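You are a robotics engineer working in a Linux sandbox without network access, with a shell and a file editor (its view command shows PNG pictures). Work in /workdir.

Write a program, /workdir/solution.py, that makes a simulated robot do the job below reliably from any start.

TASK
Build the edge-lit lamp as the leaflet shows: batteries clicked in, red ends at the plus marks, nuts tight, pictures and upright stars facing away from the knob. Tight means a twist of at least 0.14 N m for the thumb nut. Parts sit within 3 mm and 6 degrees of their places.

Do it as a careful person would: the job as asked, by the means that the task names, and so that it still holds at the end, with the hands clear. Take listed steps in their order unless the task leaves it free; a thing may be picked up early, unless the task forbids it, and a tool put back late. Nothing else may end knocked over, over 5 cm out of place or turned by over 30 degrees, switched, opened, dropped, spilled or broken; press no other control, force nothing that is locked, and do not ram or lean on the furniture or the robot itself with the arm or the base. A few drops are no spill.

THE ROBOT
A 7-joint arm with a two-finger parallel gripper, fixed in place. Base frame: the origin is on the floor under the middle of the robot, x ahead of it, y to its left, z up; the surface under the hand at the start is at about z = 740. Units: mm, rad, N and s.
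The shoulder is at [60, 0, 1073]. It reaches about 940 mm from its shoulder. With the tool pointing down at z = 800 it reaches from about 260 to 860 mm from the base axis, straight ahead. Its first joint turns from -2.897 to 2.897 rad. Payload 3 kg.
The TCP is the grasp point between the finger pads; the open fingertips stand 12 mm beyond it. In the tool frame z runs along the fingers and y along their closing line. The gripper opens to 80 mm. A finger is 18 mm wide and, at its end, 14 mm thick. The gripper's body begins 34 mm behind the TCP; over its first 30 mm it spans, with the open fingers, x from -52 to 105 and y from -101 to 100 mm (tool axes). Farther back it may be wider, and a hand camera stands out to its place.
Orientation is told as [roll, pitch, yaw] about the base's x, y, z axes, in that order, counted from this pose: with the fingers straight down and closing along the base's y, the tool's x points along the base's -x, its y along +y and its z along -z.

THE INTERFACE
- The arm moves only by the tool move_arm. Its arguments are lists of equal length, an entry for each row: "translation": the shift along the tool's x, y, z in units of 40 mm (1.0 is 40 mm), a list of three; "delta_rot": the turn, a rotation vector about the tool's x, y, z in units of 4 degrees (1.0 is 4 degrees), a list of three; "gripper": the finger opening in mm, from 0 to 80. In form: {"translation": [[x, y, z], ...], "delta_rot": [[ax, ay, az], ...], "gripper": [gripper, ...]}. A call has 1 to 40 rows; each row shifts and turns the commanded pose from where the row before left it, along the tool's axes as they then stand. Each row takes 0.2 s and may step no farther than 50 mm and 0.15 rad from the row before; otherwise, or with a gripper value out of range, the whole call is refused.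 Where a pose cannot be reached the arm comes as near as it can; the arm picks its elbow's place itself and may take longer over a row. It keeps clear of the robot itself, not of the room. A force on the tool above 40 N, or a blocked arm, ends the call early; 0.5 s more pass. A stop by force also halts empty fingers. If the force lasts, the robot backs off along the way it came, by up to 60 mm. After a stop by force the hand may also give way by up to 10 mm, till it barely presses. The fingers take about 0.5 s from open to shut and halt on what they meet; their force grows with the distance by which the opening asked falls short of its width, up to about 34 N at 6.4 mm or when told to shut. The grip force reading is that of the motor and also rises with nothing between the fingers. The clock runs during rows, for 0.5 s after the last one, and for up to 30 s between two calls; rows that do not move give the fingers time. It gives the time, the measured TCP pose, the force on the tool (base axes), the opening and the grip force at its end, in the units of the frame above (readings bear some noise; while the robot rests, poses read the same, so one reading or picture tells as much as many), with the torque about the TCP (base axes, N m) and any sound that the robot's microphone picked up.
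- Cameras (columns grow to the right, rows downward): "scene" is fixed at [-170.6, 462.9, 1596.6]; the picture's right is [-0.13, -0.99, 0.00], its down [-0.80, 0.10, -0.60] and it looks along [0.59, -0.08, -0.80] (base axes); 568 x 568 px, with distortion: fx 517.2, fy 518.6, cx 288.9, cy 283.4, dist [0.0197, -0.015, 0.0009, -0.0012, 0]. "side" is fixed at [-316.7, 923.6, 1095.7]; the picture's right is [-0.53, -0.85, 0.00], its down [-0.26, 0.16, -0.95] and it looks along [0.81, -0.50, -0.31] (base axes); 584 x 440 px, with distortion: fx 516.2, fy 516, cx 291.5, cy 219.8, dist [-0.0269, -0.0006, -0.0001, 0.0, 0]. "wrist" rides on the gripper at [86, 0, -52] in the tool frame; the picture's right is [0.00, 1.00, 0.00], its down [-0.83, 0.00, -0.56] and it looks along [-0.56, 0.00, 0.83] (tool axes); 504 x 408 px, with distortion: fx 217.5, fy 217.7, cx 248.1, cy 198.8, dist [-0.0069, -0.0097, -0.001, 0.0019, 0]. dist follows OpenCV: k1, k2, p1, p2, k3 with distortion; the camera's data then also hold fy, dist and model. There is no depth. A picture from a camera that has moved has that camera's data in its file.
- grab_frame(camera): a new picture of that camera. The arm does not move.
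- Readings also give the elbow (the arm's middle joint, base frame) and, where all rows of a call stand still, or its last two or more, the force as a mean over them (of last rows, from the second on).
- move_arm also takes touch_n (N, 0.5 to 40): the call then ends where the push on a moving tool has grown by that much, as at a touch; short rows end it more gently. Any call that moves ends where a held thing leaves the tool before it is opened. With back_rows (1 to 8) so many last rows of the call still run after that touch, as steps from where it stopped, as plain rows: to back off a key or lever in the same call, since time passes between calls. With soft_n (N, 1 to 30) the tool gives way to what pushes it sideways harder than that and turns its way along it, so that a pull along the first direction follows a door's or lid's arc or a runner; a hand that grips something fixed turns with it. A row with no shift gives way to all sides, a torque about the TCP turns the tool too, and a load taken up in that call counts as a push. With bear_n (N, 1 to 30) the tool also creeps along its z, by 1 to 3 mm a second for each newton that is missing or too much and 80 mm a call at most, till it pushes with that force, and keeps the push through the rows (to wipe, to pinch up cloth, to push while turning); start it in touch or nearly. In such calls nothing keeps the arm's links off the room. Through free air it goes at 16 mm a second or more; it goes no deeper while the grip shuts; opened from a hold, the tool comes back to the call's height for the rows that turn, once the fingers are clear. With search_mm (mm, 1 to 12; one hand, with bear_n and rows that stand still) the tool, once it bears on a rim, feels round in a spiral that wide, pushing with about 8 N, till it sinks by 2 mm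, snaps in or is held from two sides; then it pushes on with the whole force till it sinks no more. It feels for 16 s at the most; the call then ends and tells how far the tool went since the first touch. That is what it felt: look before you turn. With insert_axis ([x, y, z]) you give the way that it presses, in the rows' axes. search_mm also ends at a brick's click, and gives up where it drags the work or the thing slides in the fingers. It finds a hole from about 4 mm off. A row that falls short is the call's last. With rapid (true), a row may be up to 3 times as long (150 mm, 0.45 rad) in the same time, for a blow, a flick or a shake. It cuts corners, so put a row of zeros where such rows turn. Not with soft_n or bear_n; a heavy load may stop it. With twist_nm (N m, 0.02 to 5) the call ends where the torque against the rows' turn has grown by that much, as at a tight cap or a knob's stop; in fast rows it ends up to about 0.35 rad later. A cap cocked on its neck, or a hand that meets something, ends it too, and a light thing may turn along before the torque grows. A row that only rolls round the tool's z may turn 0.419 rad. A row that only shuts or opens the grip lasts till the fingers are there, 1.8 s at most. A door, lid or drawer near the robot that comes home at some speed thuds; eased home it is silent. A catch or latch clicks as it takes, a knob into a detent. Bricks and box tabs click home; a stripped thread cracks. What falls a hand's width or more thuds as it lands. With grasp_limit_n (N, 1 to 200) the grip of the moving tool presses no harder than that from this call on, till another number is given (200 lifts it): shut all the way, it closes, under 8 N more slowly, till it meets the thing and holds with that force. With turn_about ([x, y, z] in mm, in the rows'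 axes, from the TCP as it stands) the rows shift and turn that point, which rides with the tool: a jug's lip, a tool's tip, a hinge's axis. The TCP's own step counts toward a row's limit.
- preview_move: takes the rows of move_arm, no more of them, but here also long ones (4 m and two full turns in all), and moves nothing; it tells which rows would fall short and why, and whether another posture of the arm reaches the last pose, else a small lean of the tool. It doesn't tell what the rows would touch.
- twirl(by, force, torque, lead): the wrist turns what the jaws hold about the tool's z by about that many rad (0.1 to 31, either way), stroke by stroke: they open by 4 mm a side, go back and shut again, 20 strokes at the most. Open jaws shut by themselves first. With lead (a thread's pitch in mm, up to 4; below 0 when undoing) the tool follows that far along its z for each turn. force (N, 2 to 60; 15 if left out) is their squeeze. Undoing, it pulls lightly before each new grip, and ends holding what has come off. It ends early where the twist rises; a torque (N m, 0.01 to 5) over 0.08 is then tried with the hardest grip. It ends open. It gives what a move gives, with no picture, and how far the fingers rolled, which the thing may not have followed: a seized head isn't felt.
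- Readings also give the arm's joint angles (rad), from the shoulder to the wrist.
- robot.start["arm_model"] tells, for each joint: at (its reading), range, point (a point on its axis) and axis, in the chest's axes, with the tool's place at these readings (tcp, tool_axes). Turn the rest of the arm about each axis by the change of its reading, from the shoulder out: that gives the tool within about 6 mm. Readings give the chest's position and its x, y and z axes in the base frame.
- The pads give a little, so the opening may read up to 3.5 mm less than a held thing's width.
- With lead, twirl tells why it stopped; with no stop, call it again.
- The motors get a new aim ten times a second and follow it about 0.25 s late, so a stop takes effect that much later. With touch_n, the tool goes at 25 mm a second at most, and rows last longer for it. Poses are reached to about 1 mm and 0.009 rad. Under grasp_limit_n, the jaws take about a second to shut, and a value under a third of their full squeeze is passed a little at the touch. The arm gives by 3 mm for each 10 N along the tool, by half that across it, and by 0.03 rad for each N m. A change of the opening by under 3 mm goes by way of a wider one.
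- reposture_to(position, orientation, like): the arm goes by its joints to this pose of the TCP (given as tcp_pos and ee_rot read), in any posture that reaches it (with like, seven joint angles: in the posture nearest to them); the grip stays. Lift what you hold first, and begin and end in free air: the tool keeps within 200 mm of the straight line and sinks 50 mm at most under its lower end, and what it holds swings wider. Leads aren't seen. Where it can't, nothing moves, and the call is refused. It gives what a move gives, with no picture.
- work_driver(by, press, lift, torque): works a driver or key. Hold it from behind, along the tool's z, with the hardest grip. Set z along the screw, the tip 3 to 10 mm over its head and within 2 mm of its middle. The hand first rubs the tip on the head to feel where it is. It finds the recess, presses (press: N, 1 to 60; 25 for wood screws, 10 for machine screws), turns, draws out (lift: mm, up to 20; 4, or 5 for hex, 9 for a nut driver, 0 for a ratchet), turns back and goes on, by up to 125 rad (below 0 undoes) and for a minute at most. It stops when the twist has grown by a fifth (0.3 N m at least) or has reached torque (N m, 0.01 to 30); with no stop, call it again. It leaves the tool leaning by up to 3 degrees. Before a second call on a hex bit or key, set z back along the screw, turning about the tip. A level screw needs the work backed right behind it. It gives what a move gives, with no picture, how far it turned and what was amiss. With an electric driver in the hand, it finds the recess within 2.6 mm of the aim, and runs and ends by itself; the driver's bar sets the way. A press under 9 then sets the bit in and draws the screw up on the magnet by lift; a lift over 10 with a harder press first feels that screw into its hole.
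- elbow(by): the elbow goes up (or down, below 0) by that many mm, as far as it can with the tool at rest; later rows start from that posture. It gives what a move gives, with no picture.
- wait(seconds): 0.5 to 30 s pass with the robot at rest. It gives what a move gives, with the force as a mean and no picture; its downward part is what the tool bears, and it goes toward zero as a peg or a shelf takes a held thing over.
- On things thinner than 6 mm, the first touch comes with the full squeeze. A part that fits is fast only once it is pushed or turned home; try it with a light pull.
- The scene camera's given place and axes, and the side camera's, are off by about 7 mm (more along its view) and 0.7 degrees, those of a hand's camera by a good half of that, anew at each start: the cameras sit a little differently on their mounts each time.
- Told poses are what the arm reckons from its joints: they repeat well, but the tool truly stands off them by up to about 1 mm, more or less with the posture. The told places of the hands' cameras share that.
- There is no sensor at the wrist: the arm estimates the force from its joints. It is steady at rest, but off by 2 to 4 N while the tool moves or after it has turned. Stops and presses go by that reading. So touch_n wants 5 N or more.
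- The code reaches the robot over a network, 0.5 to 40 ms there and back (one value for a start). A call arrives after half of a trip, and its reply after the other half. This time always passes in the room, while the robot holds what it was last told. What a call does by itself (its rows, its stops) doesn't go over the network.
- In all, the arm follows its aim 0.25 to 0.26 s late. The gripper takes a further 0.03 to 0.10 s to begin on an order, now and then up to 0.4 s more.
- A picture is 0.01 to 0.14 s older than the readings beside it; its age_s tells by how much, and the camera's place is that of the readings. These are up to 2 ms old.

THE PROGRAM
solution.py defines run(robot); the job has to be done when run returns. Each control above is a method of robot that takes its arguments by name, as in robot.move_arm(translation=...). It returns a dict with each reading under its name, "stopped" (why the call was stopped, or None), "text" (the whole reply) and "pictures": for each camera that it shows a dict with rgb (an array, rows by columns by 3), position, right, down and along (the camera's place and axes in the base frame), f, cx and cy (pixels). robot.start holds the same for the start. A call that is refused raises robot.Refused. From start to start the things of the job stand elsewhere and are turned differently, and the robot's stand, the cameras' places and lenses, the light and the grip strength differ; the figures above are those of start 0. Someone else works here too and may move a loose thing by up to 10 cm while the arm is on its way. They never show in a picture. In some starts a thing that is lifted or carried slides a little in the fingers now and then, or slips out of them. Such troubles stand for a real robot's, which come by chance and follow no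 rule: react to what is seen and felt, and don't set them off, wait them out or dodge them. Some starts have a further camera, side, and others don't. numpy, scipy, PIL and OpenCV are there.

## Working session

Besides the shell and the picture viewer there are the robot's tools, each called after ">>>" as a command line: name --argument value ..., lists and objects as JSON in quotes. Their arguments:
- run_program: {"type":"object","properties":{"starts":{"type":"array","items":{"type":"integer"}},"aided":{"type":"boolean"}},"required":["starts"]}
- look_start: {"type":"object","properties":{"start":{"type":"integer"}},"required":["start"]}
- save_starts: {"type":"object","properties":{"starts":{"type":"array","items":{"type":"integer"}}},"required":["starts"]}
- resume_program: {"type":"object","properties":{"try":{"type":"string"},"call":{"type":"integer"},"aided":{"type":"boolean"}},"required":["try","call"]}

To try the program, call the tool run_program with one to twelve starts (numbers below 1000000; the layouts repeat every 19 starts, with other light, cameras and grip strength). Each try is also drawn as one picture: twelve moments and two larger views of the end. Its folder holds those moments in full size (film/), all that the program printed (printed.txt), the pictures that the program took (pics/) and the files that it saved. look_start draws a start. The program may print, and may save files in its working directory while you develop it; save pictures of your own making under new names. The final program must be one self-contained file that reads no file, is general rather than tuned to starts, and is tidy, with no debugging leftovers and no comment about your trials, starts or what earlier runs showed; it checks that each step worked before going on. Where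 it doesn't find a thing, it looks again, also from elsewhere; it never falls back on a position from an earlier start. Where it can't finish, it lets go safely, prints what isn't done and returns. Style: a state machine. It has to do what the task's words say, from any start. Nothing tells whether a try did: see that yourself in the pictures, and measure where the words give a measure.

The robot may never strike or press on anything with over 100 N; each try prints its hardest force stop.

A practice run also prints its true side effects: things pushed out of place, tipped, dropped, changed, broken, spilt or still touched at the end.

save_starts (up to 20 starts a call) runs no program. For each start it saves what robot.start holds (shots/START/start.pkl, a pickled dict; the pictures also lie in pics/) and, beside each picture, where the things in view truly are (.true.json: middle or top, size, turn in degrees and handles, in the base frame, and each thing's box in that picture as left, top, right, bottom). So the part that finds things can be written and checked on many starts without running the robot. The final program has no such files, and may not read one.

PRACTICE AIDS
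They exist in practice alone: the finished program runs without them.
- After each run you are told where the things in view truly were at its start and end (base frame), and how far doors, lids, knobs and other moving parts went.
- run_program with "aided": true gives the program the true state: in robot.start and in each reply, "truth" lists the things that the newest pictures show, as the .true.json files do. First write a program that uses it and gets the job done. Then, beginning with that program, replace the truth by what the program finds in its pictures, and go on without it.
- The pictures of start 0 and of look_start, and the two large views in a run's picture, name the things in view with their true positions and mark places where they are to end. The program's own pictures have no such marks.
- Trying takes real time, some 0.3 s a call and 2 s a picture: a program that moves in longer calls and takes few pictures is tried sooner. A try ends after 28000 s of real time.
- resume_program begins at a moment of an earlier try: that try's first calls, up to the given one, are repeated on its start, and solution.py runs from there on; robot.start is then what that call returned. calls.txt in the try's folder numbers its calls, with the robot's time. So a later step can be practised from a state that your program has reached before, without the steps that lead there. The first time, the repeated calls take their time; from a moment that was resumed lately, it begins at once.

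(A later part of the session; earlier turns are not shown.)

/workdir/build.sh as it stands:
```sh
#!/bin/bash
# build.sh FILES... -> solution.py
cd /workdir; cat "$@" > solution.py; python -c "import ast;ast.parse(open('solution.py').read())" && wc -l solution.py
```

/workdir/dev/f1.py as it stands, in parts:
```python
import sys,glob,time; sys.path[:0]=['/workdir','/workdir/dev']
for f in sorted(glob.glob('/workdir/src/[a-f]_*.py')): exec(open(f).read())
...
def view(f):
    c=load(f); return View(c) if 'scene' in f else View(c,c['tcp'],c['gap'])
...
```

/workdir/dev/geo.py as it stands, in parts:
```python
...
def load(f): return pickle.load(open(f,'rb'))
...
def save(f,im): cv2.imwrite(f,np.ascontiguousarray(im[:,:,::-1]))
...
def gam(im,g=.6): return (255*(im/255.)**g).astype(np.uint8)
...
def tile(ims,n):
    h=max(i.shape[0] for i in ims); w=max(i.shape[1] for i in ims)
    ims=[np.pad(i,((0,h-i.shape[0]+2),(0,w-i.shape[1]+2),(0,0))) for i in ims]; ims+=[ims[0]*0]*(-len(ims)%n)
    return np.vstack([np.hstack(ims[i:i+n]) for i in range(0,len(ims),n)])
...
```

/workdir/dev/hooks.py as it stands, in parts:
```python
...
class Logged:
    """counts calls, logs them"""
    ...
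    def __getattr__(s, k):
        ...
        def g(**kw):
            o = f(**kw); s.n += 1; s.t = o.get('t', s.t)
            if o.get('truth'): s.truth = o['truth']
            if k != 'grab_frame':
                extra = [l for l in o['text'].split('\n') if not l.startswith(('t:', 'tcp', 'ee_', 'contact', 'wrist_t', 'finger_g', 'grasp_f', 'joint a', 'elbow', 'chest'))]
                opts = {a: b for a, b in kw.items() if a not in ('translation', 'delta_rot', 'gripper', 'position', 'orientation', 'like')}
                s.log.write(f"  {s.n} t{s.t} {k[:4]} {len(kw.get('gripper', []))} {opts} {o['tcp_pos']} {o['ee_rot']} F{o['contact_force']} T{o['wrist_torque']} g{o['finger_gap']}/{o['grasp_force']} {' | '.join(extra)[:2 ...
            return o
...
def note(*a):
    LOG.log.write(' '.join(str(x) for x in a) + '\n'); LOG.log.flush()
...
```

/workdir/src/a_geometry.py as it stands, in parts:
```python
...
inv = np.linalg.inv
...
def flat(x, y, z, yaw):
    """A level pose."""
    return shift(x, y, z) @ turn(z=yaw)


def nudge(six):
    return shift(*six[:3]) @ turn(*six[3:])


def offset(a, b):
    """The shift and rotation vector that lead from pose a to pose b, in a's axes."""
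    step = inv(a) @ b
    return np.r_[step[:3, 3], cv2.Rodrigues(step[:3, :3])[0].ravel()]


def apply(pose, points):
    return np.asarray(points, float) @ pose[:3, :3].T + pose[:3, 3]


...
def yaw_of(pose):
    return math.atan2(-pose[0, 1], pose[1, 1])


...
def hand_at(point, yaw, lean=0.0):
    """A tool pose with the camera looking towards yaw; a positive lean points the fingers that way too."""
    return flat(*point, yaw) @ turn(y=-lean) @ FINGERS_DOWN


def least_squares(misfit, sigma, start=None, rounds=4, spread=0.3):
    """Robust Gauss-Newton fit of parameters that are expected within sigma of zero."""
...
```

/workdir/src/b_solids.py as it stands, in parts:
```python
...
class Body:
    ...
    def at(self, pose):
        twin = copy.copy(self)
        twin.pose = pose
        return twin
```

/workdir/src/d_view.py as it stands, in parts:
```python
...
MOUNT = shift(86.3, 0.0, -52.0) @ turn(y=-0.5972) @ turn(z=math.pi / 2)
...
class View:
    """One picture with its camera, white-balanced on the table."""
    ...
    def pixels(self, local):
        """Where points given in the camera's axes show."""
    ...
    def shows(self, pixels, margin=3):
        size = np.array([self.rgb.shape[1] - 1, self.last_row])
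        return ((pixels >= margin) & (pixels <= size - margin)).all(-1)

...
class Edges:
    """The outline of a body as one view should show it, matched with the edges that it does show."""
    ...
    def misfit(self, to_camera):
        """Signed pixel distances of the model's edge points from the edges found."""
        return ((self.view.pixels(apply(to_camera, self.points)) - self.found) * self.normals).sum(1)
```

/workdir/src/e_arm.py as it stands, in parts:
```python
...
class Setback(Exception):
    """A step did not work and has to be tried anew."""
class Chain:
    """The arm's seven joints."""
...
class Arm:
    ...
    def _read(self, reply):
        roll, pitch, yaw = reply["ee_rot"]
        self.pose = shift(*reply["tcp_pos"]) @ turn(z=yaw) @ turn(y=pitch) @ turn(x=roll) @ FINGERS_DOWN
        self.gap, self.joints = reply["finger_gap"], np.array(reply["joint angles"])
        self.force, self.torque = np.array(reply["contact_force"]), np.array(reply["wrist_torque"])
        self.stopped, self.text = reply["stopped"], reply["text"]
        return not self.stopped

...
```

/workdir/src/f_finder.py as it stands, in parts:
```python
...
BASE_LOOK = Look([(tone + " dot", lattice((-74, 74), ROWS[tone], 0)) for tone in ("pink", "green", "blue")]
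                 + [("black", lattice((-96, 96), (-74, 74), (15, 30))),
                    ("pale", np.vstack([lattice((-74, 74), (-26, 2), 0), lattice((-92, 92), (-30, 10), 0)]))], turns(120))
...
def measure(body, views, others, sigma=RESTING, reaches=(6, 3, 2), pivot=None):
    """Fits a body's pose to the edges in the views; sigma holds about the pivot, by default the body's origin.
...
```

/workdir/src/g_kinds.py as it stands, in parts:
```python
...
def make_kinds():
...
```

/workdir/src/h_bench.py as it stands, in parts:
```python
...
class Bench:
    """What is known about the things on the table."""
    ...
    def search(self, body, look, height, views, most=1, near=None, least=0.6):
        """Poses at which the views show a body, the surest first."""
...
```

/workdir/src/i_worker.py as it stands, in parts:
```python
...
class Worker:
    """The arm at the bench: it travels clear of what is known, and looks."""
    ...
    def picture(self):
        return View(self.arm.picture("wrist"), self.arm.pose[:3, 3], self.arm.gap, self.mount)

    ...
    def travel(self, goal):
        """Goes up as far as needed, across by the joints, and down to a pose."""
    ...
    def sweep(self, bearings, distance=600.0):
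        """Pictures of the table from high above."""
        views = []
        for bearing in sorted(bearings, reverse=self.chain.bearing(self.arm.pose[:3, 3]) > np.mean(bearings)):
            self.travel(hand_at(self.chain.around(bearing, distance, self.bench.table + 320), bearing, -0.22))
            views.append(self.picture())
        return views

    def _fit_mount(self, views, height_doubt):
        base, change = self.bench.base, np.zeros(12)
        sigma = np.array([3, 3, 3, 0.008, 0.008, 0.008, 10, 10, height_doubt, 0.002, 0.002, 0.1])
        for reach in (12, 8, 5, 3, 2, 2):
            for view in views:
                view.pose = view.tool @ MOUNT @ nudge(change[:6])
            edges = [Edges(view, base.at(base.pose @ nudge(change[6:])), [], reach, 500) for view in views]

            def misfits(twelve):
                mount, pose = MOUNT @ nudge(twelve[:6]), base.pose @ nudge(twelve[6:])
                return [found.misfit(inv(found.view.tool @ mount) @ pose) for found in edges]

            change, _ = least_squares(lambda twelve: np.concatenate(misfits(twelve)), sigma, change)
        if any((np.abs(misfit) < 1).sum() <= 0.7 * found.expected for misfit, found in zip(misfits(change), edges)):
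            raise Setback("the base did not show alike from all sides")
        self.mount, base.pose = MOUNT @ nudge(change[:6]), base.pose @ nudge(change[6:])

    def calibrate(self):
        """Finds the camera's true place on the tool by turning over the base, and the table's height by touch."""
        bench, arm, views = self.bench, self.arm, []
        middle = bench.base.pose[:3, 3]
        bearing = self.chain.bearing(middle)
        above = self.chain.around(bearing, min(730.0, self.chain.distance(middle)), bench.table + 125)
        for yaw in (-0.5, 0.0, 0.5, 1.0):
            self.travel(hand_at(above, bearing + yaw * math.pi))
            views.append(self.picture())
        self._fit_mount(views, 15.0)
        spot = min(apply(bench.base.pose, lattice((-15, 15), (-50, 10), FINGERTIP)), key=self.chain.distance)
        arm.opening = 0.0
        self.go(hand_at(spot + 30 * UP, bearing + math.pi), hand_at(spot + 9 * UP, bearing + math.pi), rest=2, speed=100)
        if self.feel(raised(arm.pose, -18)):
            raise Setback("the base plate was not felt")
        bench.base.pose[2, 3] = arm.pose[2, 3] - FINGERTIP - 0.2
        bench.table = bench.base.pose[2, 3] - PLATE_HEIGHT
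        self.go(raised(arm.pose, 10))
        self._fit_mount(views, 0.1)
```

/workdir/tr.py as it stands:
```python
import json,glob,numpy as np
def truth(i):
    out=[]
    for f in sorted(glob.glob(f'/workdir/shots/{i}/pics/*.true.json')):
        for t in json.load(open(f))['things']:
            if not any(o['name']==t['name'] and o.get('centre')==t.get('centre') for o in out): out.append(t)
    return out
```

```bash
cd /workdir && for k in 4 14 17; do grep mount runs/007_start$k/log.txt; tail -8 runs/007_start$k/log.txt | cut -c1-170; done; grep mount runs/007_start*/log.txt
cat > dev/dv.py <<'E'
import sys,glob,time,os; sys.path[:0]=['/workdir','/workdir/dev']
for f in sorted(glob.glob('/workdir/src/[a-z]_*.py')): exec(compile(open(f).read(),f,'exec'))
from geo import load,save,tile,gam
from tr import truth
np.set_printoptions(precision=2,suppress=True,linewidth=200)
KINDS=make_kinds(); CH=Chain(load('/workdir/shots/0/start.pkl'))
def pics(d): return sorted(glob.glob(f'/workdir/runs/{d}/v*.pkl'))
def V(f,mount=None):
    if isinstance(f,tuple): f=f'/workdir/runs/{f[0]}/v{f[1]:04d}.pkl'
    c=load(f); v=View(c,c['tcp'],c['gap'],c['mount'] if mount is None else mount); v.c=c; b=Bench(CH)
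    known={'base':b.base,'rack':b.rack,'mat':b.mat,'battens':b.battens,**KINDS}
    v.bodies=[known[n].at(p) for n,p in c['bodies']]
    v.held=c['held'] and KINDS[c['held'][0]].at(v.tool@c['held'][1]); return v
def img(v,s=1.5,bodies=(),g=.75,crop=None,lab=''):
    im=cv2.resize(gam(np.clip(v.rgb*190,0,255),g),None,fx=s,fy=s,interpolation=cv2.INTER_CUBIC)
    for b in bodies:
        e=Edges(v,b,[o for o in [*v.bodies,v.held] if o and o.name!=b.name],2)
        if not len(e.points): continue
        T=inv(v.pose)@b.pose
        for p,m in zip(v.pixels(apply(T,e.points)),e.misfit(T)): cv2.circle(im,tuple(int(x) for x in((p+.5)*s*16-8)),10,(0,255,0) if abs(m)<.6 else (255,0,0),-1,cv2.LINE_AA,4)
    if crop: im=im[int(crop[1]*s):int(crop[3]*s),int(crop[0]*s):int(crop[2]*s)]
    im=np.ascontiguousarray(im); cv2.putText(im,lab,(3,14),0,.5,(255,255,0),1); return im
def out(ims,n=3,f='a'): save(f'/workdir/pics/{f}.png',tile(ims,n))
def six(a,b): return offset(a,b)*[1,1,1,1e3,1e3,1e3]
E
python - <<'E'
exec(open('dev/dv.py').read())
P=pics('007_start12'); out([img(V(f),1.0,[b for b in V(f).bodies if b.name=='base']) for f in P[:7]],4)
print([ (n,p[:3,3],np.degrees(yaw_of(p))) for n,p in V(P[4]).c['bodies'][:2]])
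E
```

```text
mount [-4.81 -0.05  0.   -2.64 -0.41  1.78] 739.9
  27 t40.5 move 5 {} [416.2, 560.1, 770.9] [-0.005, 0.005, -2.335] F[-0.6, 1.4, -0.3] T[-0.34, -0.03, -0.07] g40.1/0.0 joints allow a turn about the tool's z of: [5.585, 
  28 t42.8 move 7 {'touch_n': 7.0} [417.2, 559.7, 763.2] [0.004, 0.002, -2.332] F[0.8, -1.3, 0.5] T[0.0, 0.02, 0.04] g40.1/0.1 joints allow a turn about the tool's z of: 
  29 t43.9 move 3 {} [417.2, 559.8, 763.1] [0.0, 0.002, -2.33] F[-0.7, -5.2, 9.7] T[-0.01, 0.22, 0.11] g39.8/0.1 mean force: [-0.7, -5.21, 9.9] | joints allow a turn abou
  30 t45.0 move 3 {} [414.0, 555.2, 763.0] [0.0, 0.009, -2.333] F[2.5, 2.7, 7.9] T[0.09, 0.13, -0.21] g40.1/0.0 joints allow a turn about the tool's z of: [5.585, -1.222]
  31 t46.1 move 3 {} [409.8, 549.3, 762.8] [0.0, 0.007, -2.333] F[3.2, 3.4, 6.0] T[0.27, 0.15, -0.15] g40.1/0.8 joints allow a turn about the tool's z of: [5.585, -1.222]
  32 t47.0 move 2 {} [406.1, 542.5, 763.1] [0.0, 0.009, -2.335] F[4.9, 3.9, 7.3] T[0.3, 0.31, -0.27] g40.1/0.1 joints allow a turn about the tool's z of: [5.585, -1.222]
  33 t48.5 move 5 {} [404.5, 540.1, 848.1] [0.004, 0.002, -2.332] F[0.7, -0.3, -1.0] T[0.07, 0.2, -0.2] g40.1/0.1 joints allow a turn about the tool's z of: [5.585, -1.22
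  34 picture
mount [ 1.85  0.91 -5.12 -6.89 -0.81 -0.14] 741.0
  27 t43.1 move 5 {} [549.1, 546.4, 771.5] [0.002, 0.0, 0.832] F[-1.1, 1.0, 3.4] T[-0.18, 0.01, -0.17] g40.0/0.1 joints allow a turn about the tool's z of: [2.269, -4.014
  28 t45.2 move 7 {'touch_n': 7.0} [548.2, 547.4, 764.6] [-0.005, 0.004, 0.834] F[-1.3, -1.2, 0.1] T[0.13, -0.14, 0.13] g40.0/0.0 joints allow a turn about the tool's z o
  29 t46.3 move 3 {} [548.3, 547.5, 764.3] [0.0, 0.0, 0.836] F[-4.6, -4.8, 8.4] T[0.17, 0.02, 0.22] g40.0/0.0 mean force: [-4.56, -4.87, 8.42] | joints allow a turn about
  30 t47.4 move 3 {} [545.0, 542.7, 764.2] [0.0, -0.003, 0.827] F[3.4, 5.0, 5.0] T[-0.01, 0.25, -0.03] g40.0/0.1 joints allow a turn about the tool's z of: [2.443, -4.014
  31 t48.5 move 3 {} [540.1, 537.3, 764.3] [-0.002, -0.003, 0.827] F[4.5, 4.7, 4.9] T[0.24, 0.49, -0.06] g40.0/0.0 joints allow a turn about the tool's z of: [2.443, -4.0
  32 t49.6 move 3 {} [534.7, 530.7, 764.2] [0.0, -0.005, 0.827] F[3.3, 5.1, 5.4] T[-0.06, 0.41, 0.01] g40.0/0.1 joints allow a turn about the tool's z of: [2.443, -4.014]
  33 t51.1 move 5 {} [532.4, 529.3, 849.3] [-0.007, 0.004, 0.833] F[0.3, -0.6, -0.2] T[0.07, 0.12, 0.05] g40.0/0.1 joints allow a turn about the tool's z of: [2.443, -4.0
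  34 picture
mount [-0.78  2.25  3.89 -1.86 -3.05 -1.03] 740.0999999999999
  27 t48.6 move 5 {} [621.1, 501.1, 771.7] [0.002, 0.004, -1.007] F[-0.4, -1.7, -2.1] T[0.21, 0.09, -0.39] g40.0/0.0 joints allow a turn about the tool's z of: [0.524, -5
  28 t50.9 move 8 {'touch_n': 7.0} [621.5, 501.2, 763.4] [-0.003, -0.002, -1.007] F[-1.5, 0.2, 0.9] T[-0.08, -0.17, -0.06] g39.8/0.0 joints allow a turn about the tool's 
  29 t52.0 move 3 {} [621.8, 501.3, 763.3] [0.0, 0.0, -1.007] F[-3.6, -0.6, 7.6] T[0.01, -0.11, -0.02] g40.3/0.9 mean force: [-3.48, -0.72, 7.92] | joints allow a turn ab
  30 t53.2 move 3 {} [616.7, 496.6, 763.2] [0.0, 0.0, -1.008] F[1.0, 3.0, 7.6] T[-0.28, 0.18, -0.1] g39.8/0.0 joints allow a turn about the tool's z of: [0.524, -5.76]
  31 t54.3 move 3 {} [611.7, 492.4, 763.4] [0.0, 0.0, -1.007] F[5.2, 6.3, 4.5] T[-0.22, 0.3, -0.1] g39.2/0.0 joints allow a turn about the tool's z of: [0.524, -5.76]
  32 t55.4 move 3 {} [605.6, 486.6, 763.2] [0.0, 0.0, -1.007] F[2.1, 2.3, 6.6] T[-0.07, 0.2, -0.07] g39.8/0.1 joints allow a turn about the tool's z of: [0.524, -5.76]
  33 t56.7 move 4 {} [603.2, 485.4, 848.0] [-0.004, -0.003, -1.007] F[-1.2, 1.9, -1.9] T[-0.16, -0.04, -0.12] g40.0/0.0 joints allow a turn about the tool's z of: [0.698,
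  34 picture
runs/007_start13/log.txt:mount [ 1.21 -3.05  4.28 -3.25 -1.71 -6.57] 739.5999999999999
runs/007_start14/log.txt:mount [ 1.85  0.91 -5.12 -6.89 -0.81 -0.14] 741.0
runs/007_start15/log.txt:mount [-0.38 -4.38 -8.08 -5.03 -1.11 -1.6 ] 739.9
runs/007_start16/log.txt:mount [ 2.01  1.06 -7.61 -0.4  -0.7  -5.72] 740.0999999999999
runs/007_start17/log.txt:mount [-0.78  2.25  3.89 -1.86 -3.05 -1.03] 740.0999999999999
runs/007_start18/log.txt:mount [ -0.11   4.17  -5.19 -10.24   3.72   6.03] 740.0
runs/007_start4/log.txt:mount [-4.81 -0.05  0.   -2.64 -0.41  1.78] 739.9
[('base', array([540.81, 500.68, 754.69]), np.float64(28.42566259776298)), ('rack', array([717.31, 290.36, 751.11]), np.float64(-58.96208241767074))]
```

View /workdir/pics/a.png

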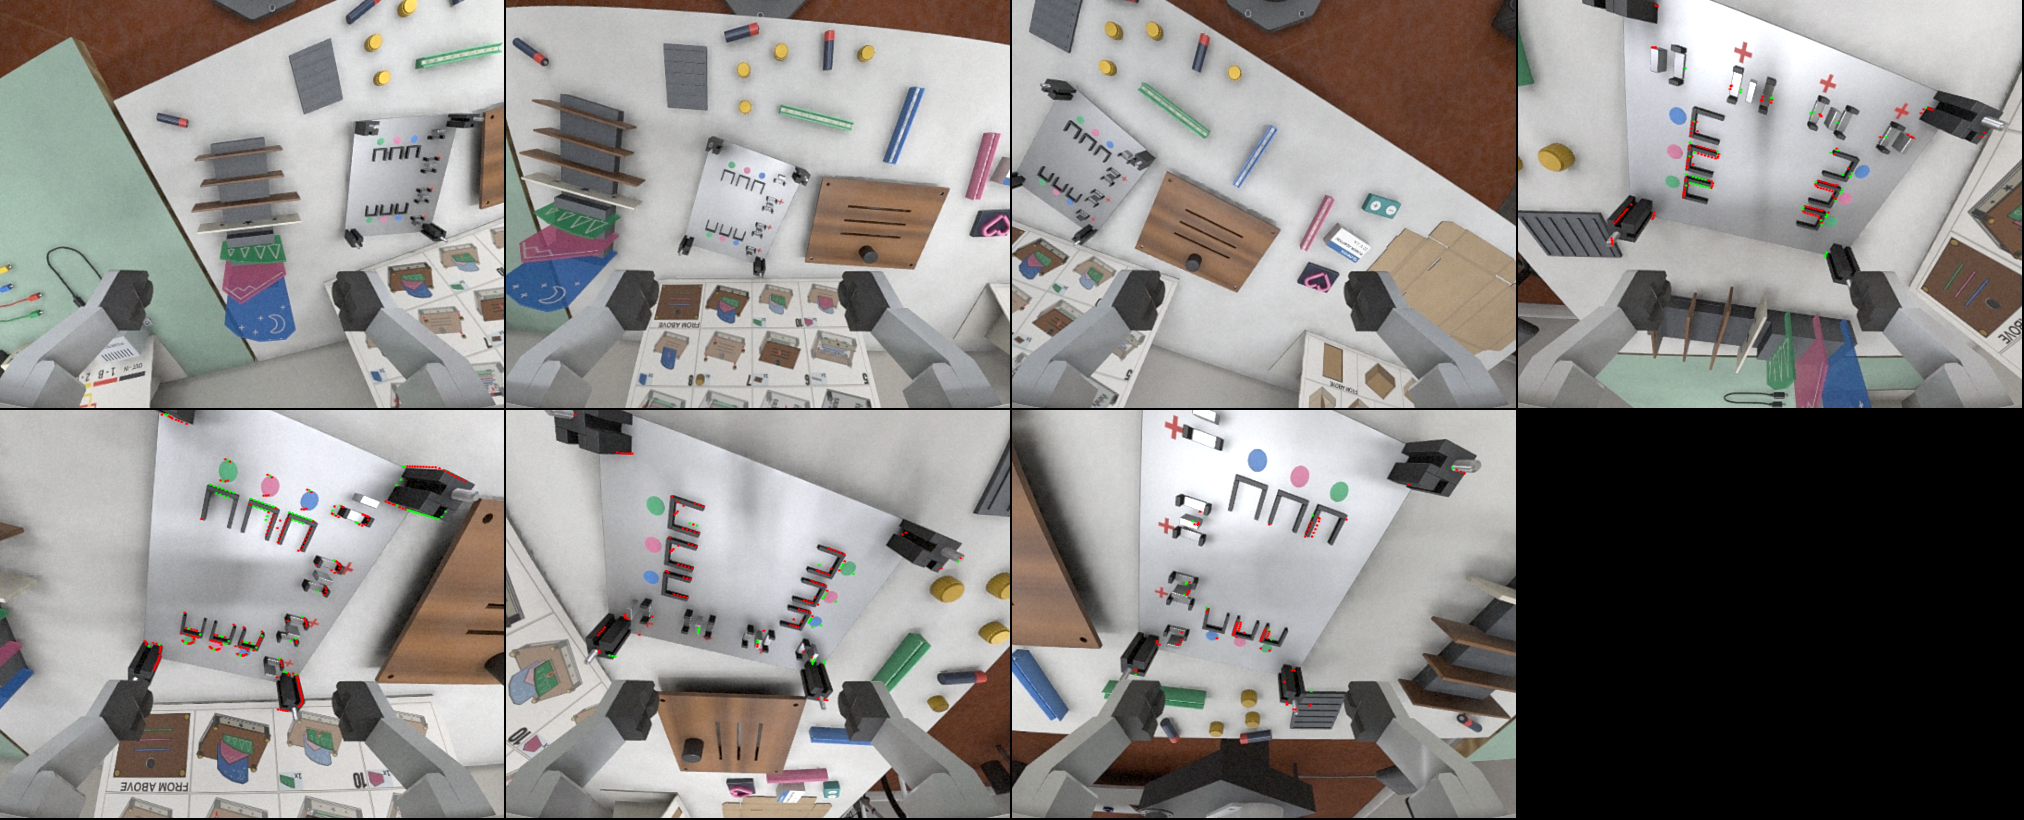

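```bash
cd /workdir
sed -n 1,32p runs/007_start14/log.txt | cut -c1-125; grep -m1 "allow" runs/007_start14/log.txt | cut -c100-
```

```text
  1 t2.5 repo 0 {} [571.6, 313.6, 1066.4] [-0.002, 0.218, 0.548] F[0.8, 0.1, -0.8] T[-0.05, -0.12, -0.09] g80.0/0.1 
  2 t3.8 move 4 {} [572.0, 313.3, 1059.8] [-0.003, 0.218, 0.547] F[1.6, 0.9, -0.3] T[-0.17, 0.09, 0.0] g80.0/0.0 joints allow
  3 picture
  4 t5.2 repo 0 {} [393.8, 498.2, 1066.1] [-0.006, 0.222, 0.983] F[1.7, -0.6, -2.0] T[0.11, -0.12, -0.09] g80.0/0.2 
  5 t6.5 move 4 {} [396.3, 497.6, 1059.5] [0.005, 0.217, 0.974] F[1.0, -0.5, -1.5] T[0.06, -0.08, -0.06] g80.0/0.1 joints all
  6 picture
  7 t8.2 repo 0 {} [156.0, 592.0, 1066.4] [0.0, 0.222, 1.407] F[2.2, 0.9, -3.8] T[-0.18, -0.03, 0.08] g80.0/0.0 
  8 t9.5 move 4 {} [157.6, 592.8, 1059.7] [-0.002, 0.222, 1.414] F[1.5, 0.5, -2.2] T[-0.04, -0.2, 0.12] g80.0/0.0 joints allo
  9 picture
  10 t13.3 repo 0 {} [549.3, 541.8, 870.7] [0.0, 0.004, -0.735] F[0.3, 2.4, 3.5] T[-0.48, 0.32, -0.14] g80.0/0.1 
  11 t14.6 move 4 {} [548.9, 542.1, 865.4] [-0.003, -0.004, -0.733] F[1.8, 2.6, 2.8] T[-0.42, 0.5, -0.29] g80.0/0.1 joints al
  12 picture
  13 t17.4 repo 0 {} [548.6, 541.9, 871.2] [-0.004, 0.0, 0.838] F[0.5, -0.3, -2.6] T[0.09, -0.13, 0.01] g80.0/0.2 
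  14 t18.7 move 4 {} [549.9, 542.1, 864.8] [0.004, -0.003, 0.838] F[0.9, -0.9, -1.2] T[0.06, 0.04, 0.15] g80.0/0.0 joints all
  15 picture
  16 t21.7 repo 0 {} [549.3, 542.1, 871.5] [-0.002, 0.001, 2.407] F[2.4, -0.5, -5.3] T[0.13, -0.24, 0.2] g80.0/0.1 
  17 t23.0 move 4 {} [549.2, 542.2, 864.8] [-0.002, 0.001, 2.407] F[1.8, -0.7, -4.1] T[0.08, -0.23, 0.25] g80.0/0.0 joints al
  18 picture
  19 t25.9 repo 0 {} [549.4, 542.1, 871.1] [-0.002, 0.0, -2.304] F[2.1, -0.2, -5.3] T[0.0, -0.26, 0.16] g80.0/0.1 
  20 t27.2 move 4 {} [549.0, 542.0, 865.0] [-0.002, 0.0, -2.306] F[1.1, -0.9, -4.5] T[0.07, -0.34, 0.31] g80.0/0.0 joints all
  21 picture
  22 t29.9 move 9 {} [534.9, 508.6, 770.9] [-0.002, -0.002, -2.306] F[2.4, -0.9, -6.1] T[0.24, -0.14, 0.14] g0.0/27.3 mean fo
  23 t31.8 move 11 {'touch_n': 7.0} [534.6, 508.5, 764.2] [-0.002, -0.002, -2.306] F[-0.8, -0.6, 2.0] T[0.03, -0.15, 0.12] g0
  24 t32.5 move 1 {} [534.5, 508.3, 774.3] [-0.002, -0.002, -2.306] F[-0.4, -0.3, -0.1] T[0.03, -0.03, 0.05] g0.0/27.0 joints
mount [ 1.85  0.91 -5.12 -6.89 -0.81 -0.14] 741.0
  25 t36.6 move 2 {} [534.1, 508.2, 815.2] [-0.002, -0.002, -2.306] F[0.0, 0.5, 0.0] T[-0.17, -0.13, -0.13] g40.0/0.0 joints 
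  26 t41.6 repo 0 {} [548.0, 547.3, 815.0] [0.002, 0.0, 0.832] F[-1.1, -0.1, 4.9] T[-0.17, 0.21, -0.1] g40.0/0.1 
  27 t43.1 move 5 {} [549.1, 546.4, 771.5] [0.002, 0.0, 0.832] F[-1.1, 1.0, 3.4] T[-0.18, 0.01, -0.17] g40.0/0.1 joints allow
  28 t45.2 move 7 {'touch_n': 7.0} [548.2, 547.4, 764.6] [-0.005, 0.004, 0.834] F[-1.3, -1.2, 0.1] T[0.13, -0.14, 0.13] g40.0
  29 t46.3 move 3 {} [548.3, 547.5, 764.3] [0.0, 0.0, 0.836] F[-4.6, -4.8, 8.4] T[0.17, 0.02, 0.22] g40.0/0.0 mean force: [-4
  30 t47.4 move 3 {} [545.0, 542.7, 764.2] [0.0, -0.003, 0.827] F[3.4, 5.0, 5.0] T[-0.01, 0.25, -0.03] g40.0/0.1 joints allow
  31 t48.5 move 3 {} [540.1, 537.3, 764.3] [-0.002, -0.003, 0.827] F[4.5, 4.7, 4.9] T[0.24, 0.49, -0.06] g40.0/0.0 joints all
.0] g80.0/0.0 joints allow a turn about the tool's z of: [2.094, -3.665]
```

```bash
cd /workdir && python - <<'E'
p='src/i_worker.py'; s=open(p).read()
i=s.index('    def _fit_mount'); j=s.index('    def calibrate')
s=s[:i]+'''    def _outline_of_base(self, view):
        """The base's edges in one view, wherever in it the base shows."""
        base = self.bench.base
        for pose in self.bench.search(base, BASE_LOOK, base.pose[2, 3], [view], near=base.pose[:3, 3]):
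            pose, share, _ = measure(base.at(pose), [view], [], np.array([5, 5, 5, 0.01, 0.01, 0.02]), (3, 2))
            if share > 0.75:
                return Edges(view, base.at(pose), [], 2)
        raise Setback("the base was not seen from above")

    def _fit_mount(self, outlines, height_doubt):
        base = self.bench.base

        def misfit(twelve):
            mount, pose = MOUNT @ nudge(twelve[:6]), base.pose @ nudge(twelve[6:])
            return np.concatenate([edges.misfit(inv(edges.view.tool @ mount) @ pose) for edges in outlines])

        sigma = np.array([4, 4, 4, 0.007, 0.007, 0.007, 10, 10, height_doubt, 0.002, 0.002, 0.1])
        change, _ = least_squares(misfit, sigma, rounds=10)
        if np.percentile(np.abs(misfit(change)), 80) > 1.0:
            raise Setback("the base did not show alike from all sides")
        self.mount, base.pose = MOUNT @ nudge(change[:6]), base.pose @ nudge(change[6:])

'''+s[j:]
s=s.replace("bench, arm, views = self.bench, self.arm, []","bench, arm, outlines = self.bench, self.arm, []")
s=s.replace("""            views.append(self.picture())
        self._fit_mount(views, 15.0)""","""            outlines.append(self._outline_of_base(self.picture()))
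        self._fit_mount(outlines, 15.0)""").replace("self._fit_mount(views, 0.1)","self._fit_mount(outlines, 0.1)")
open(p,'w').write(s)
p='dev/hooks.py'; s=open(p).read()
s=s.replace("'elbow', 'chest'))","'elbow', 'chest', 'joints allow', 'mean force'))")
open(p,'w').write(s)
E
cat > dev/t2.py <<'E'
def run(robot):
    global LOG
    LOG = Logged(robot); w = Worker(LOG); arm, ch, B = w.arm, w.chain, w.bench
    t = [t for t in robot.start['truth'] if t['name'] == 'lamp base'][0]
    B.base.pose = flat(*t['centre'][:2], 751, math.radians(t['yaw']))
    g = B.base.pose @ hand_at((0, 0, 60), math.pi / 2 + .0)
    w.travel(g); v0 = w.picture()
    B.base.pose = B.search(B.base, BASE_LOOK, 751, [v0])[0]
    S = np.array([5, 5, 5, .02, .02, .02])
    def true(v): return inv(inv(v.tool) @ measure(B.base, [v], [], S, (4, 2, 2))[0])
    T0 = true(v0); cum = np.zeros(6)
    def step(d, detour=6):
        d = np.array(d, float); cum[:] += d
        rows = [np.r_[d[:2], d[2] - detour], [0, 0, detour], [0, 0, 0], [0, 0, 0]]
        arm._read(LOG.move_arm(translation=[list(np.array(r) / 40) for r in rows], delta_rot=[list(np.degrees(d[3:]) / 4)] + [[0, 0, 0]] * 3, gripper=[80] * 4))
        v = w.picture(); k = [1, 1, 1, 1e3, 1e3, 1e3]
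        note('R', (cum * k).round(1), (offset(v0.tool, v.tool) * k).round(1), (offset(T0, true(v)) * k).round(1), arm.pose[:3, 3], arm.joints.round(3).tolist())
    for d in [(0, 0, 0, 0, 0, 0)] + [(.25, 0, 0, 0, 0, 0)] * 7 + [(0, .25, 0, 0, 0, 0)] * 7 + [(0, 0, 0, 0, 0, .002)] * 7 + [(0, 0, 0, 0, .002, 0)] * 7: step(d)
E
./build.sh src/[a-i]_*.py dev/hooks.py dev/t2.py
```

```text
1103 solution.py
```

>>> run_program --starts '[11]' --aided true

```text
start 11: the program ran to its end; ended at 46 s after 61 calls; force stops 0; side effects: none; picture: runs/008_start11/film.png
truly, at the start (base frame, mm): lamp base middle [503.0, 480.0, 769.0], turned -48.0 degrees; green light bar middle [190.0, 586.0, 749.0], turned -49.0 degrees; pink light bar middle [244.0, 593.0, 749.0], turned -36.0 degrees; blue light bar middle [138.0, 552.0, 749.0], turned -58.0 degrees; short panel middle [539.0, 187.0, 763.0], turned -51.0 degrees; short panel middle [573.0, 215.0, 763.0], turned -51.0 degrees; long panel middle [607.0, 243.0, 763.0], turned -51.0 degrees; star panel middle [641.0, 271.0, 763.0], turned -51.0 degrees; green pane middle [675.0, 299.0, 786.0], turned -51.0 degrees; pink pane middle [709.0, 327.0, 805.0], turned -51.0 degrees; blue pane middle [743.0, 354.0, 822.0], turned -51.0 degrees; slotted deck middle [307.0, 716.0, 773.0], turned -42.0 degrees; battery middle [448.0, 208.0, 747.0], turned 26.0 degrees; battery middle [331.0, 425.0, 747.0], turned -5.0 degrees; battery middle [612.0, 376.0, 747.0], turned 78.0 degrees; thumb nut middle [311.0, 525.0, 747.0], turned 171.0 degrees
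truly, at the end (base frame, mm): lamp base middle [503.0, 480.0, 769.0], turned -48.0 degrees; green light bar middle [190.0, 586.0, 749.0], turned -49.0 degrees; pink light bar middle [244.0, 593.0, 749.0], turned -36.0 degrees; blue light bar middle [138.0, 552.0, 749.0], turned -58.0 degrees; short panel middle [539.0, 187.0, 763.0], turned -51.0 degrees; short panel middle [573.0, 215.0, 763.0], turned -51.0 degrees; long panel middle [607.0, 243.0, 763.0], turned -51.0 degrees; star panel middle [641.0, 271.0, 763.0], turned -51.0 degrees; green pane middle [675.0, 299.0, 786.0], turned -51.0 degrees; pink pane middle [709.0, 327.0, 805.0], turned -51.0 degrees; blue pane middle [743.0, 354.0, 822.0], turned -51.0 degrees; slotted deck middle [307.0, 716.0, 773.0], turned -42.0 degrees; battery middle [448.0, 208.0, 747.0], turned 26.0 degrees; battery middle [331.0, 425.0, 747.0], turned -5.0 degrees; battery middle [612.0, 376.0, 747.0], turned 78.0 degrees; thumb nut middle [311.0, 525.0, 747.0], turned 171.0 degrees
```

```bash
cd /workdir && grep '^R' runs/008_start11/log.txt | sed 's/  */ /g'
```

```text
R [0. 0. 0. 0. 0. 0.] [ 0.1 -0. -0.1 0. 0. 0. ] [ 0.1 0.1 -0.1 -0.1 -0.4 0. ] [503.3 479.7 811.7] [0.796, 0.674, 0.03, 1.799, -0.017, 0.667, 0.101]
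R [0.2 0. 0. 0. 0. 0. ] [ 0.1 0.1 -0.4 -0. 0. 0. ] [ 0.1 0.1 -0.3 -0.4 0.3 -0.1] [503.2 479.8 812. ] [0.796, 0.674, 0.03, 1.799, -0.019, 0.667, 0.101]
R [0.5 0. 0. 0. 0. 0. ] [ 0.1 0.2 0. -0. 0. 0. ] [ 0.1 0.2 -0. -0.2 -0.3 0. ] [503.2 479.9 811.6] [0.796, 0.674, 0.03, 1.799, -0.019, 0.667, 0.101]
R [0.8 0. 0. 0. 0. 0. ] [ 1.1 0. -0. -0. -0.2 0. ] [ 0.9 -0.1 -0. 0.1 0.4 0.2] [502.6 479.1 811.6] [0.794, 0.672, 0.031, 1.803, -0.019, 0.665, 0.101]
R [1. 0. 0. 0. 0. 0.] [ 1.1 0.1 -0. -0. -0.2 0. ] [ 1. -0.1 -0.1 -0.1 0.3 0. ] [502.5 479.1 811.6] [0.794, 0.672, 0.031, 1.803, -0.019, 0.663, 0.103]
R [1.2 0. 0. 0. 0. 0. ] [ 1.3 0.1 -0.1 -0. -0.2 0. ] [ 1.1 -0. -0.1 -0. 0.3 0.1] [502.4 479. 811.7] [0.794, 0.672, 0.031, 1.803, -0.021, 0.663, 0.103]
R [1.5 0. 0. 0. 0. 0. ] [ 1.4 0.1 -0.1 -0. -0.1 -0. ] [ 1.2 0. -0.1 -0.1 0.5 0.1] [502.3 479. 811.7] [0.794, 0.672, 0.033, 1.805, -0.021, 0.663, 0.103]
R [1.8 0. 0. 0. 0. 0. ] [ 1.4 0.2 -0.2 0.1 -0.1 0. ] [ 1.3 0.1 -0.2 -0.1 0.2 0.1] [502.2 479. 811.8] [0.792, 0.672, 0.033, 1.805, -0.021, 0.663, 0.103]
R [1.8 0.2 0. 0. 0. 0. ] [ 1.6 0.2 -0.4 0.1 -0.2 -0. ] [ 1.4 0.1 -0.5 -0.2 0.2 -0. ] [502.1 478.9 812. ] [0.792, 0.67, 0.033, 1.805, -0.023, 0.663, 0.105]
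R [1.8 0.5 0. 0. 0. 0. ] [ 1.8 0.3 0.5 0.2 0.1 -0.1] [ 1.5 0.2 0.2 -0.4 0.3 -0.1] [501.9 478.8 811.1] [0.792, 0.672, 0.035, 1.805, -0.023, 0.663, 0.105]
R [1.8 0.8 0. 0. 0. 0. ] [ 1.8 0.3 0.6 0.2 0.1 -0.1] [ 1.6 0.2 0.4 -0.1 0.1 -0. ] [501.9 478.8 811. ] [0.792, 0.672, 0.035, 1.805, -0.023, 0.661, 0.105]
R [1.8 1. 0. 0. 0. 0. ] [ 2.1 0.5 -0.1 0.2 0. -0. ] [ 1.7 0.2 -0.3 -0.6 0.1 -0.1] [501.5 478.8 811.7] [0.791, 0.67, 0.035, 1.806, -0.024, 0.663, 0.105]
R [1.8 1.2 0. 0. 0. 0. ] [ 1.3 1. 0. 0. 0.1 -0.1] [ 1.2 0.8 -0.1 -0.3 0.3 0.1] [501.8 479.7 811.6] [0.792, 0.672, 0.037, 1.803, -0.024, 0.663, 0.106]
R [1.8 1.5 0. 0. 0. 0. ] [ 1.5 1. 0.3 0.1 0.2 -0.2] [ 1.4 0.9 0.2 -0.2 0.5 -0. ] [501.6 479.5 811.3] [0.791, 0.672, 0.037, 1.805, -0.024, 0.663, 0.106]
R [1.8 1.8 0. 0. 0. 0. ] [ 1.8 1. -0.1 0.1 0.1 -0.2] [ 1.7 0.9 -0.2 -0.4 0.2 -0.1] [501.4 479.4 811.7] [0.791, 0.67, 0.037, 1.806, -0.026, 0.663, 0.106]
R [1.8 1.8 0. 0. 0. 2. ] [ 1.1 1.5 -0.2 0.1 0.2 -0.4] [ 1.1 1.4 -0.2 -0.1 0.2 -0.2] [501.6 480.2 811.8] [0.791, 0.672, 0.037, 1.803, -0.026, 0.665, 0.108]
R [1.8 1.8 0. 0. 0. 4. ] [ 1.5 1.5 0.2 0.1 0.1 -0.2] [ 1.4 1.4 0.2 -0.2 0.2 -0. ] [501.3 479.9 811.4] [0.791, 0.672, 0.038, 1.805, -0.026, 0.663, 0.108]
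R [1.8 1.8 0. 0. 0. 6. ] [ 1.7 1.4 0.2 -0. 0.3 -0.3] [ 1.5 1.4 0.1 -0.1 0.2 -0. ] [501.2 479.7 811.4] [0.791, 0.672, 0.038, 1.805, -0.028, 0.663, 0.108]
R [1.8 1.8 0. 0. 0. 8. ] [ 2. 1.4 0.1 -0. 0. 8.6] [ 1.9 1.4 0. -0. 0. 8.7] [501. 479.5 811.5] [0.791, 0.67, 0.037, 1.806, -0.026, 0.661, 0.117]
R [ 1.8 1.8 0. 0. 0. 10. ] [ 1.8 1.5 0.2 -0. -0. 8.7] [ 1.6 1.5 0.1 -0.2 -0.3 8.7] [501.1 479.7 811.4] [0.791, 0.672, 0.038, 1.805, -0.026, 0.663, 0.117]
R [ 1.8 1.8 0. 0. 0. 12. ] [ 1.8 1.5 -0.3 -0. -0. 8.6] [ 1.7 1.5 -0.4 -0.1 -0.2 8.6] [501.1 479.7 811.9] [0.791, 0.67, 0.038, 1.806, -0.026, 0.663, 0.117]
R [ 1.8 1.8 0. 0. 0. 14. ] [ 2. 1.5 0.3 -0. 0.1 8.7] [ 1.8 1.5 0.2 -0.3 -0.1 8.6] [500.9 479.6 811.3] [0.791, 0.672, 0.038, 1.806, -0.028, 0.661, 0.119]
R [ 1.8 1.8 0. 0. 2. 14. ] [ 2.1 1.6 -0.1 -0. 0.1 8.6] [ 1.9 1.6 -0.1 -0.1 -0.2 8.7] [500.8 479.6 811.7] [0.789, 0.67, 0.038, 1.806, -0.028, 0.663, 0.119]
R [ 1.8 1.8 0. 0. 4. 14. ] [ 2.1 1.5 -0.2 -0. 0.1 8.6] [ 2. 1.6 -0.2 -0.3 0. 8.6] [500.8 479.5 811.8] [0.789, 0.67, 0.04, 1.806, -0.028, 0.663, 0.119]
R [ 1.8 1.8 0. 0. 6. 14. ] [2.1 1.4 0.2 0. 0.1 8.5] [ 1.9 1.4 0.2 0. -0.1 8.6] [500.9 479.4 811.4] [0.789, 0.67, 0.04, 1.806, -0.03, 0.661, 0.119]
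R [ 1.8 1.8 0. 0. 8. 14. ] [ 2.1 1.3 -0.1 3.6 8.1 8.4] [ 1.9 1.4 -0.2 3.8 8. 8.6] [501. 479.4 811.7] [0.791, 0.674, 0.038, 1.799, -0.031, 0.675, 0.122]
R [ 1.8 1.8 0. 0. 10. 14. ] [2. 0.8 0.4 3.6 8.2 8.6] [1.8 0.9 0.1 3.8 8. 8.9] [501.4 479.1 811.2] [0.813, 0.674, 0.014, 1.798, -0.007, 0.675, 0.105]
R [ 1.8 1.8 0. 0. 12. 14. ] [ 1.8 1. -0.4 3.6 8.1 8.4] [ 1.6 0.9 -0.6 3.5 8.2 8.6] [501.4 479.3 812. ] [0.813, 0.672, 0.014, 1.798, -0.007, 0.677, 0.106]
R [ 1.8 1.8 0. 0. 14. 14. ] [ 1.8 1. -0.4 3.6 8.1 8.4] [ 1.6 0.9 -0.5 3.5 7.8 8.6] [501.4 479.3 812. ] [0.812, 0.672, 0.014, 1.798, -0.007, 0.677, 0.106]
```

```bash
cd /workdir; ls; wc -l src/* dev/*
```

```text
build.sh
dev
pics
runs
shots
solution.py
src
start0
tr.py
      93 src/a_geometry.py
      97 src/b_solids.py
     108 src/c_parts.py
     192 src/d_view.py
     129 src/e_arm.py
     107 src/f_finder.py
      99 src/g_kinds.py
     102 src/h_bench.py
     128 src/i_worker.py
      21 dev/base_model.py
   21534 dev/baseviews.pkl
   21534 dev/baseviews2.pkl
      36 dev/cal0.py
      18 dev/col.py
      24 dev/dv.py
      17 dev/e1.py
      34 dev/e2.py
      34 dev/e3.py
      29 dev/f1.py
      43 dev/geo.py
      30 dev/hooks.py
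      14 dev/lay.py
      71 dev/lib0.py
      19 dev/m1.py
      50 dev/m2.py
      15 dev/m3.py
      16 dev/m4.py
      42 dev/m5.py
      12 dev/m5b.py
      14 dev/m6.py
      11 dev/m7.py
      25 dev/pfit.py
      25 dev/t1.py
      18 dev/t2.py
       0 dev/x11.pkl
   44741 total
```

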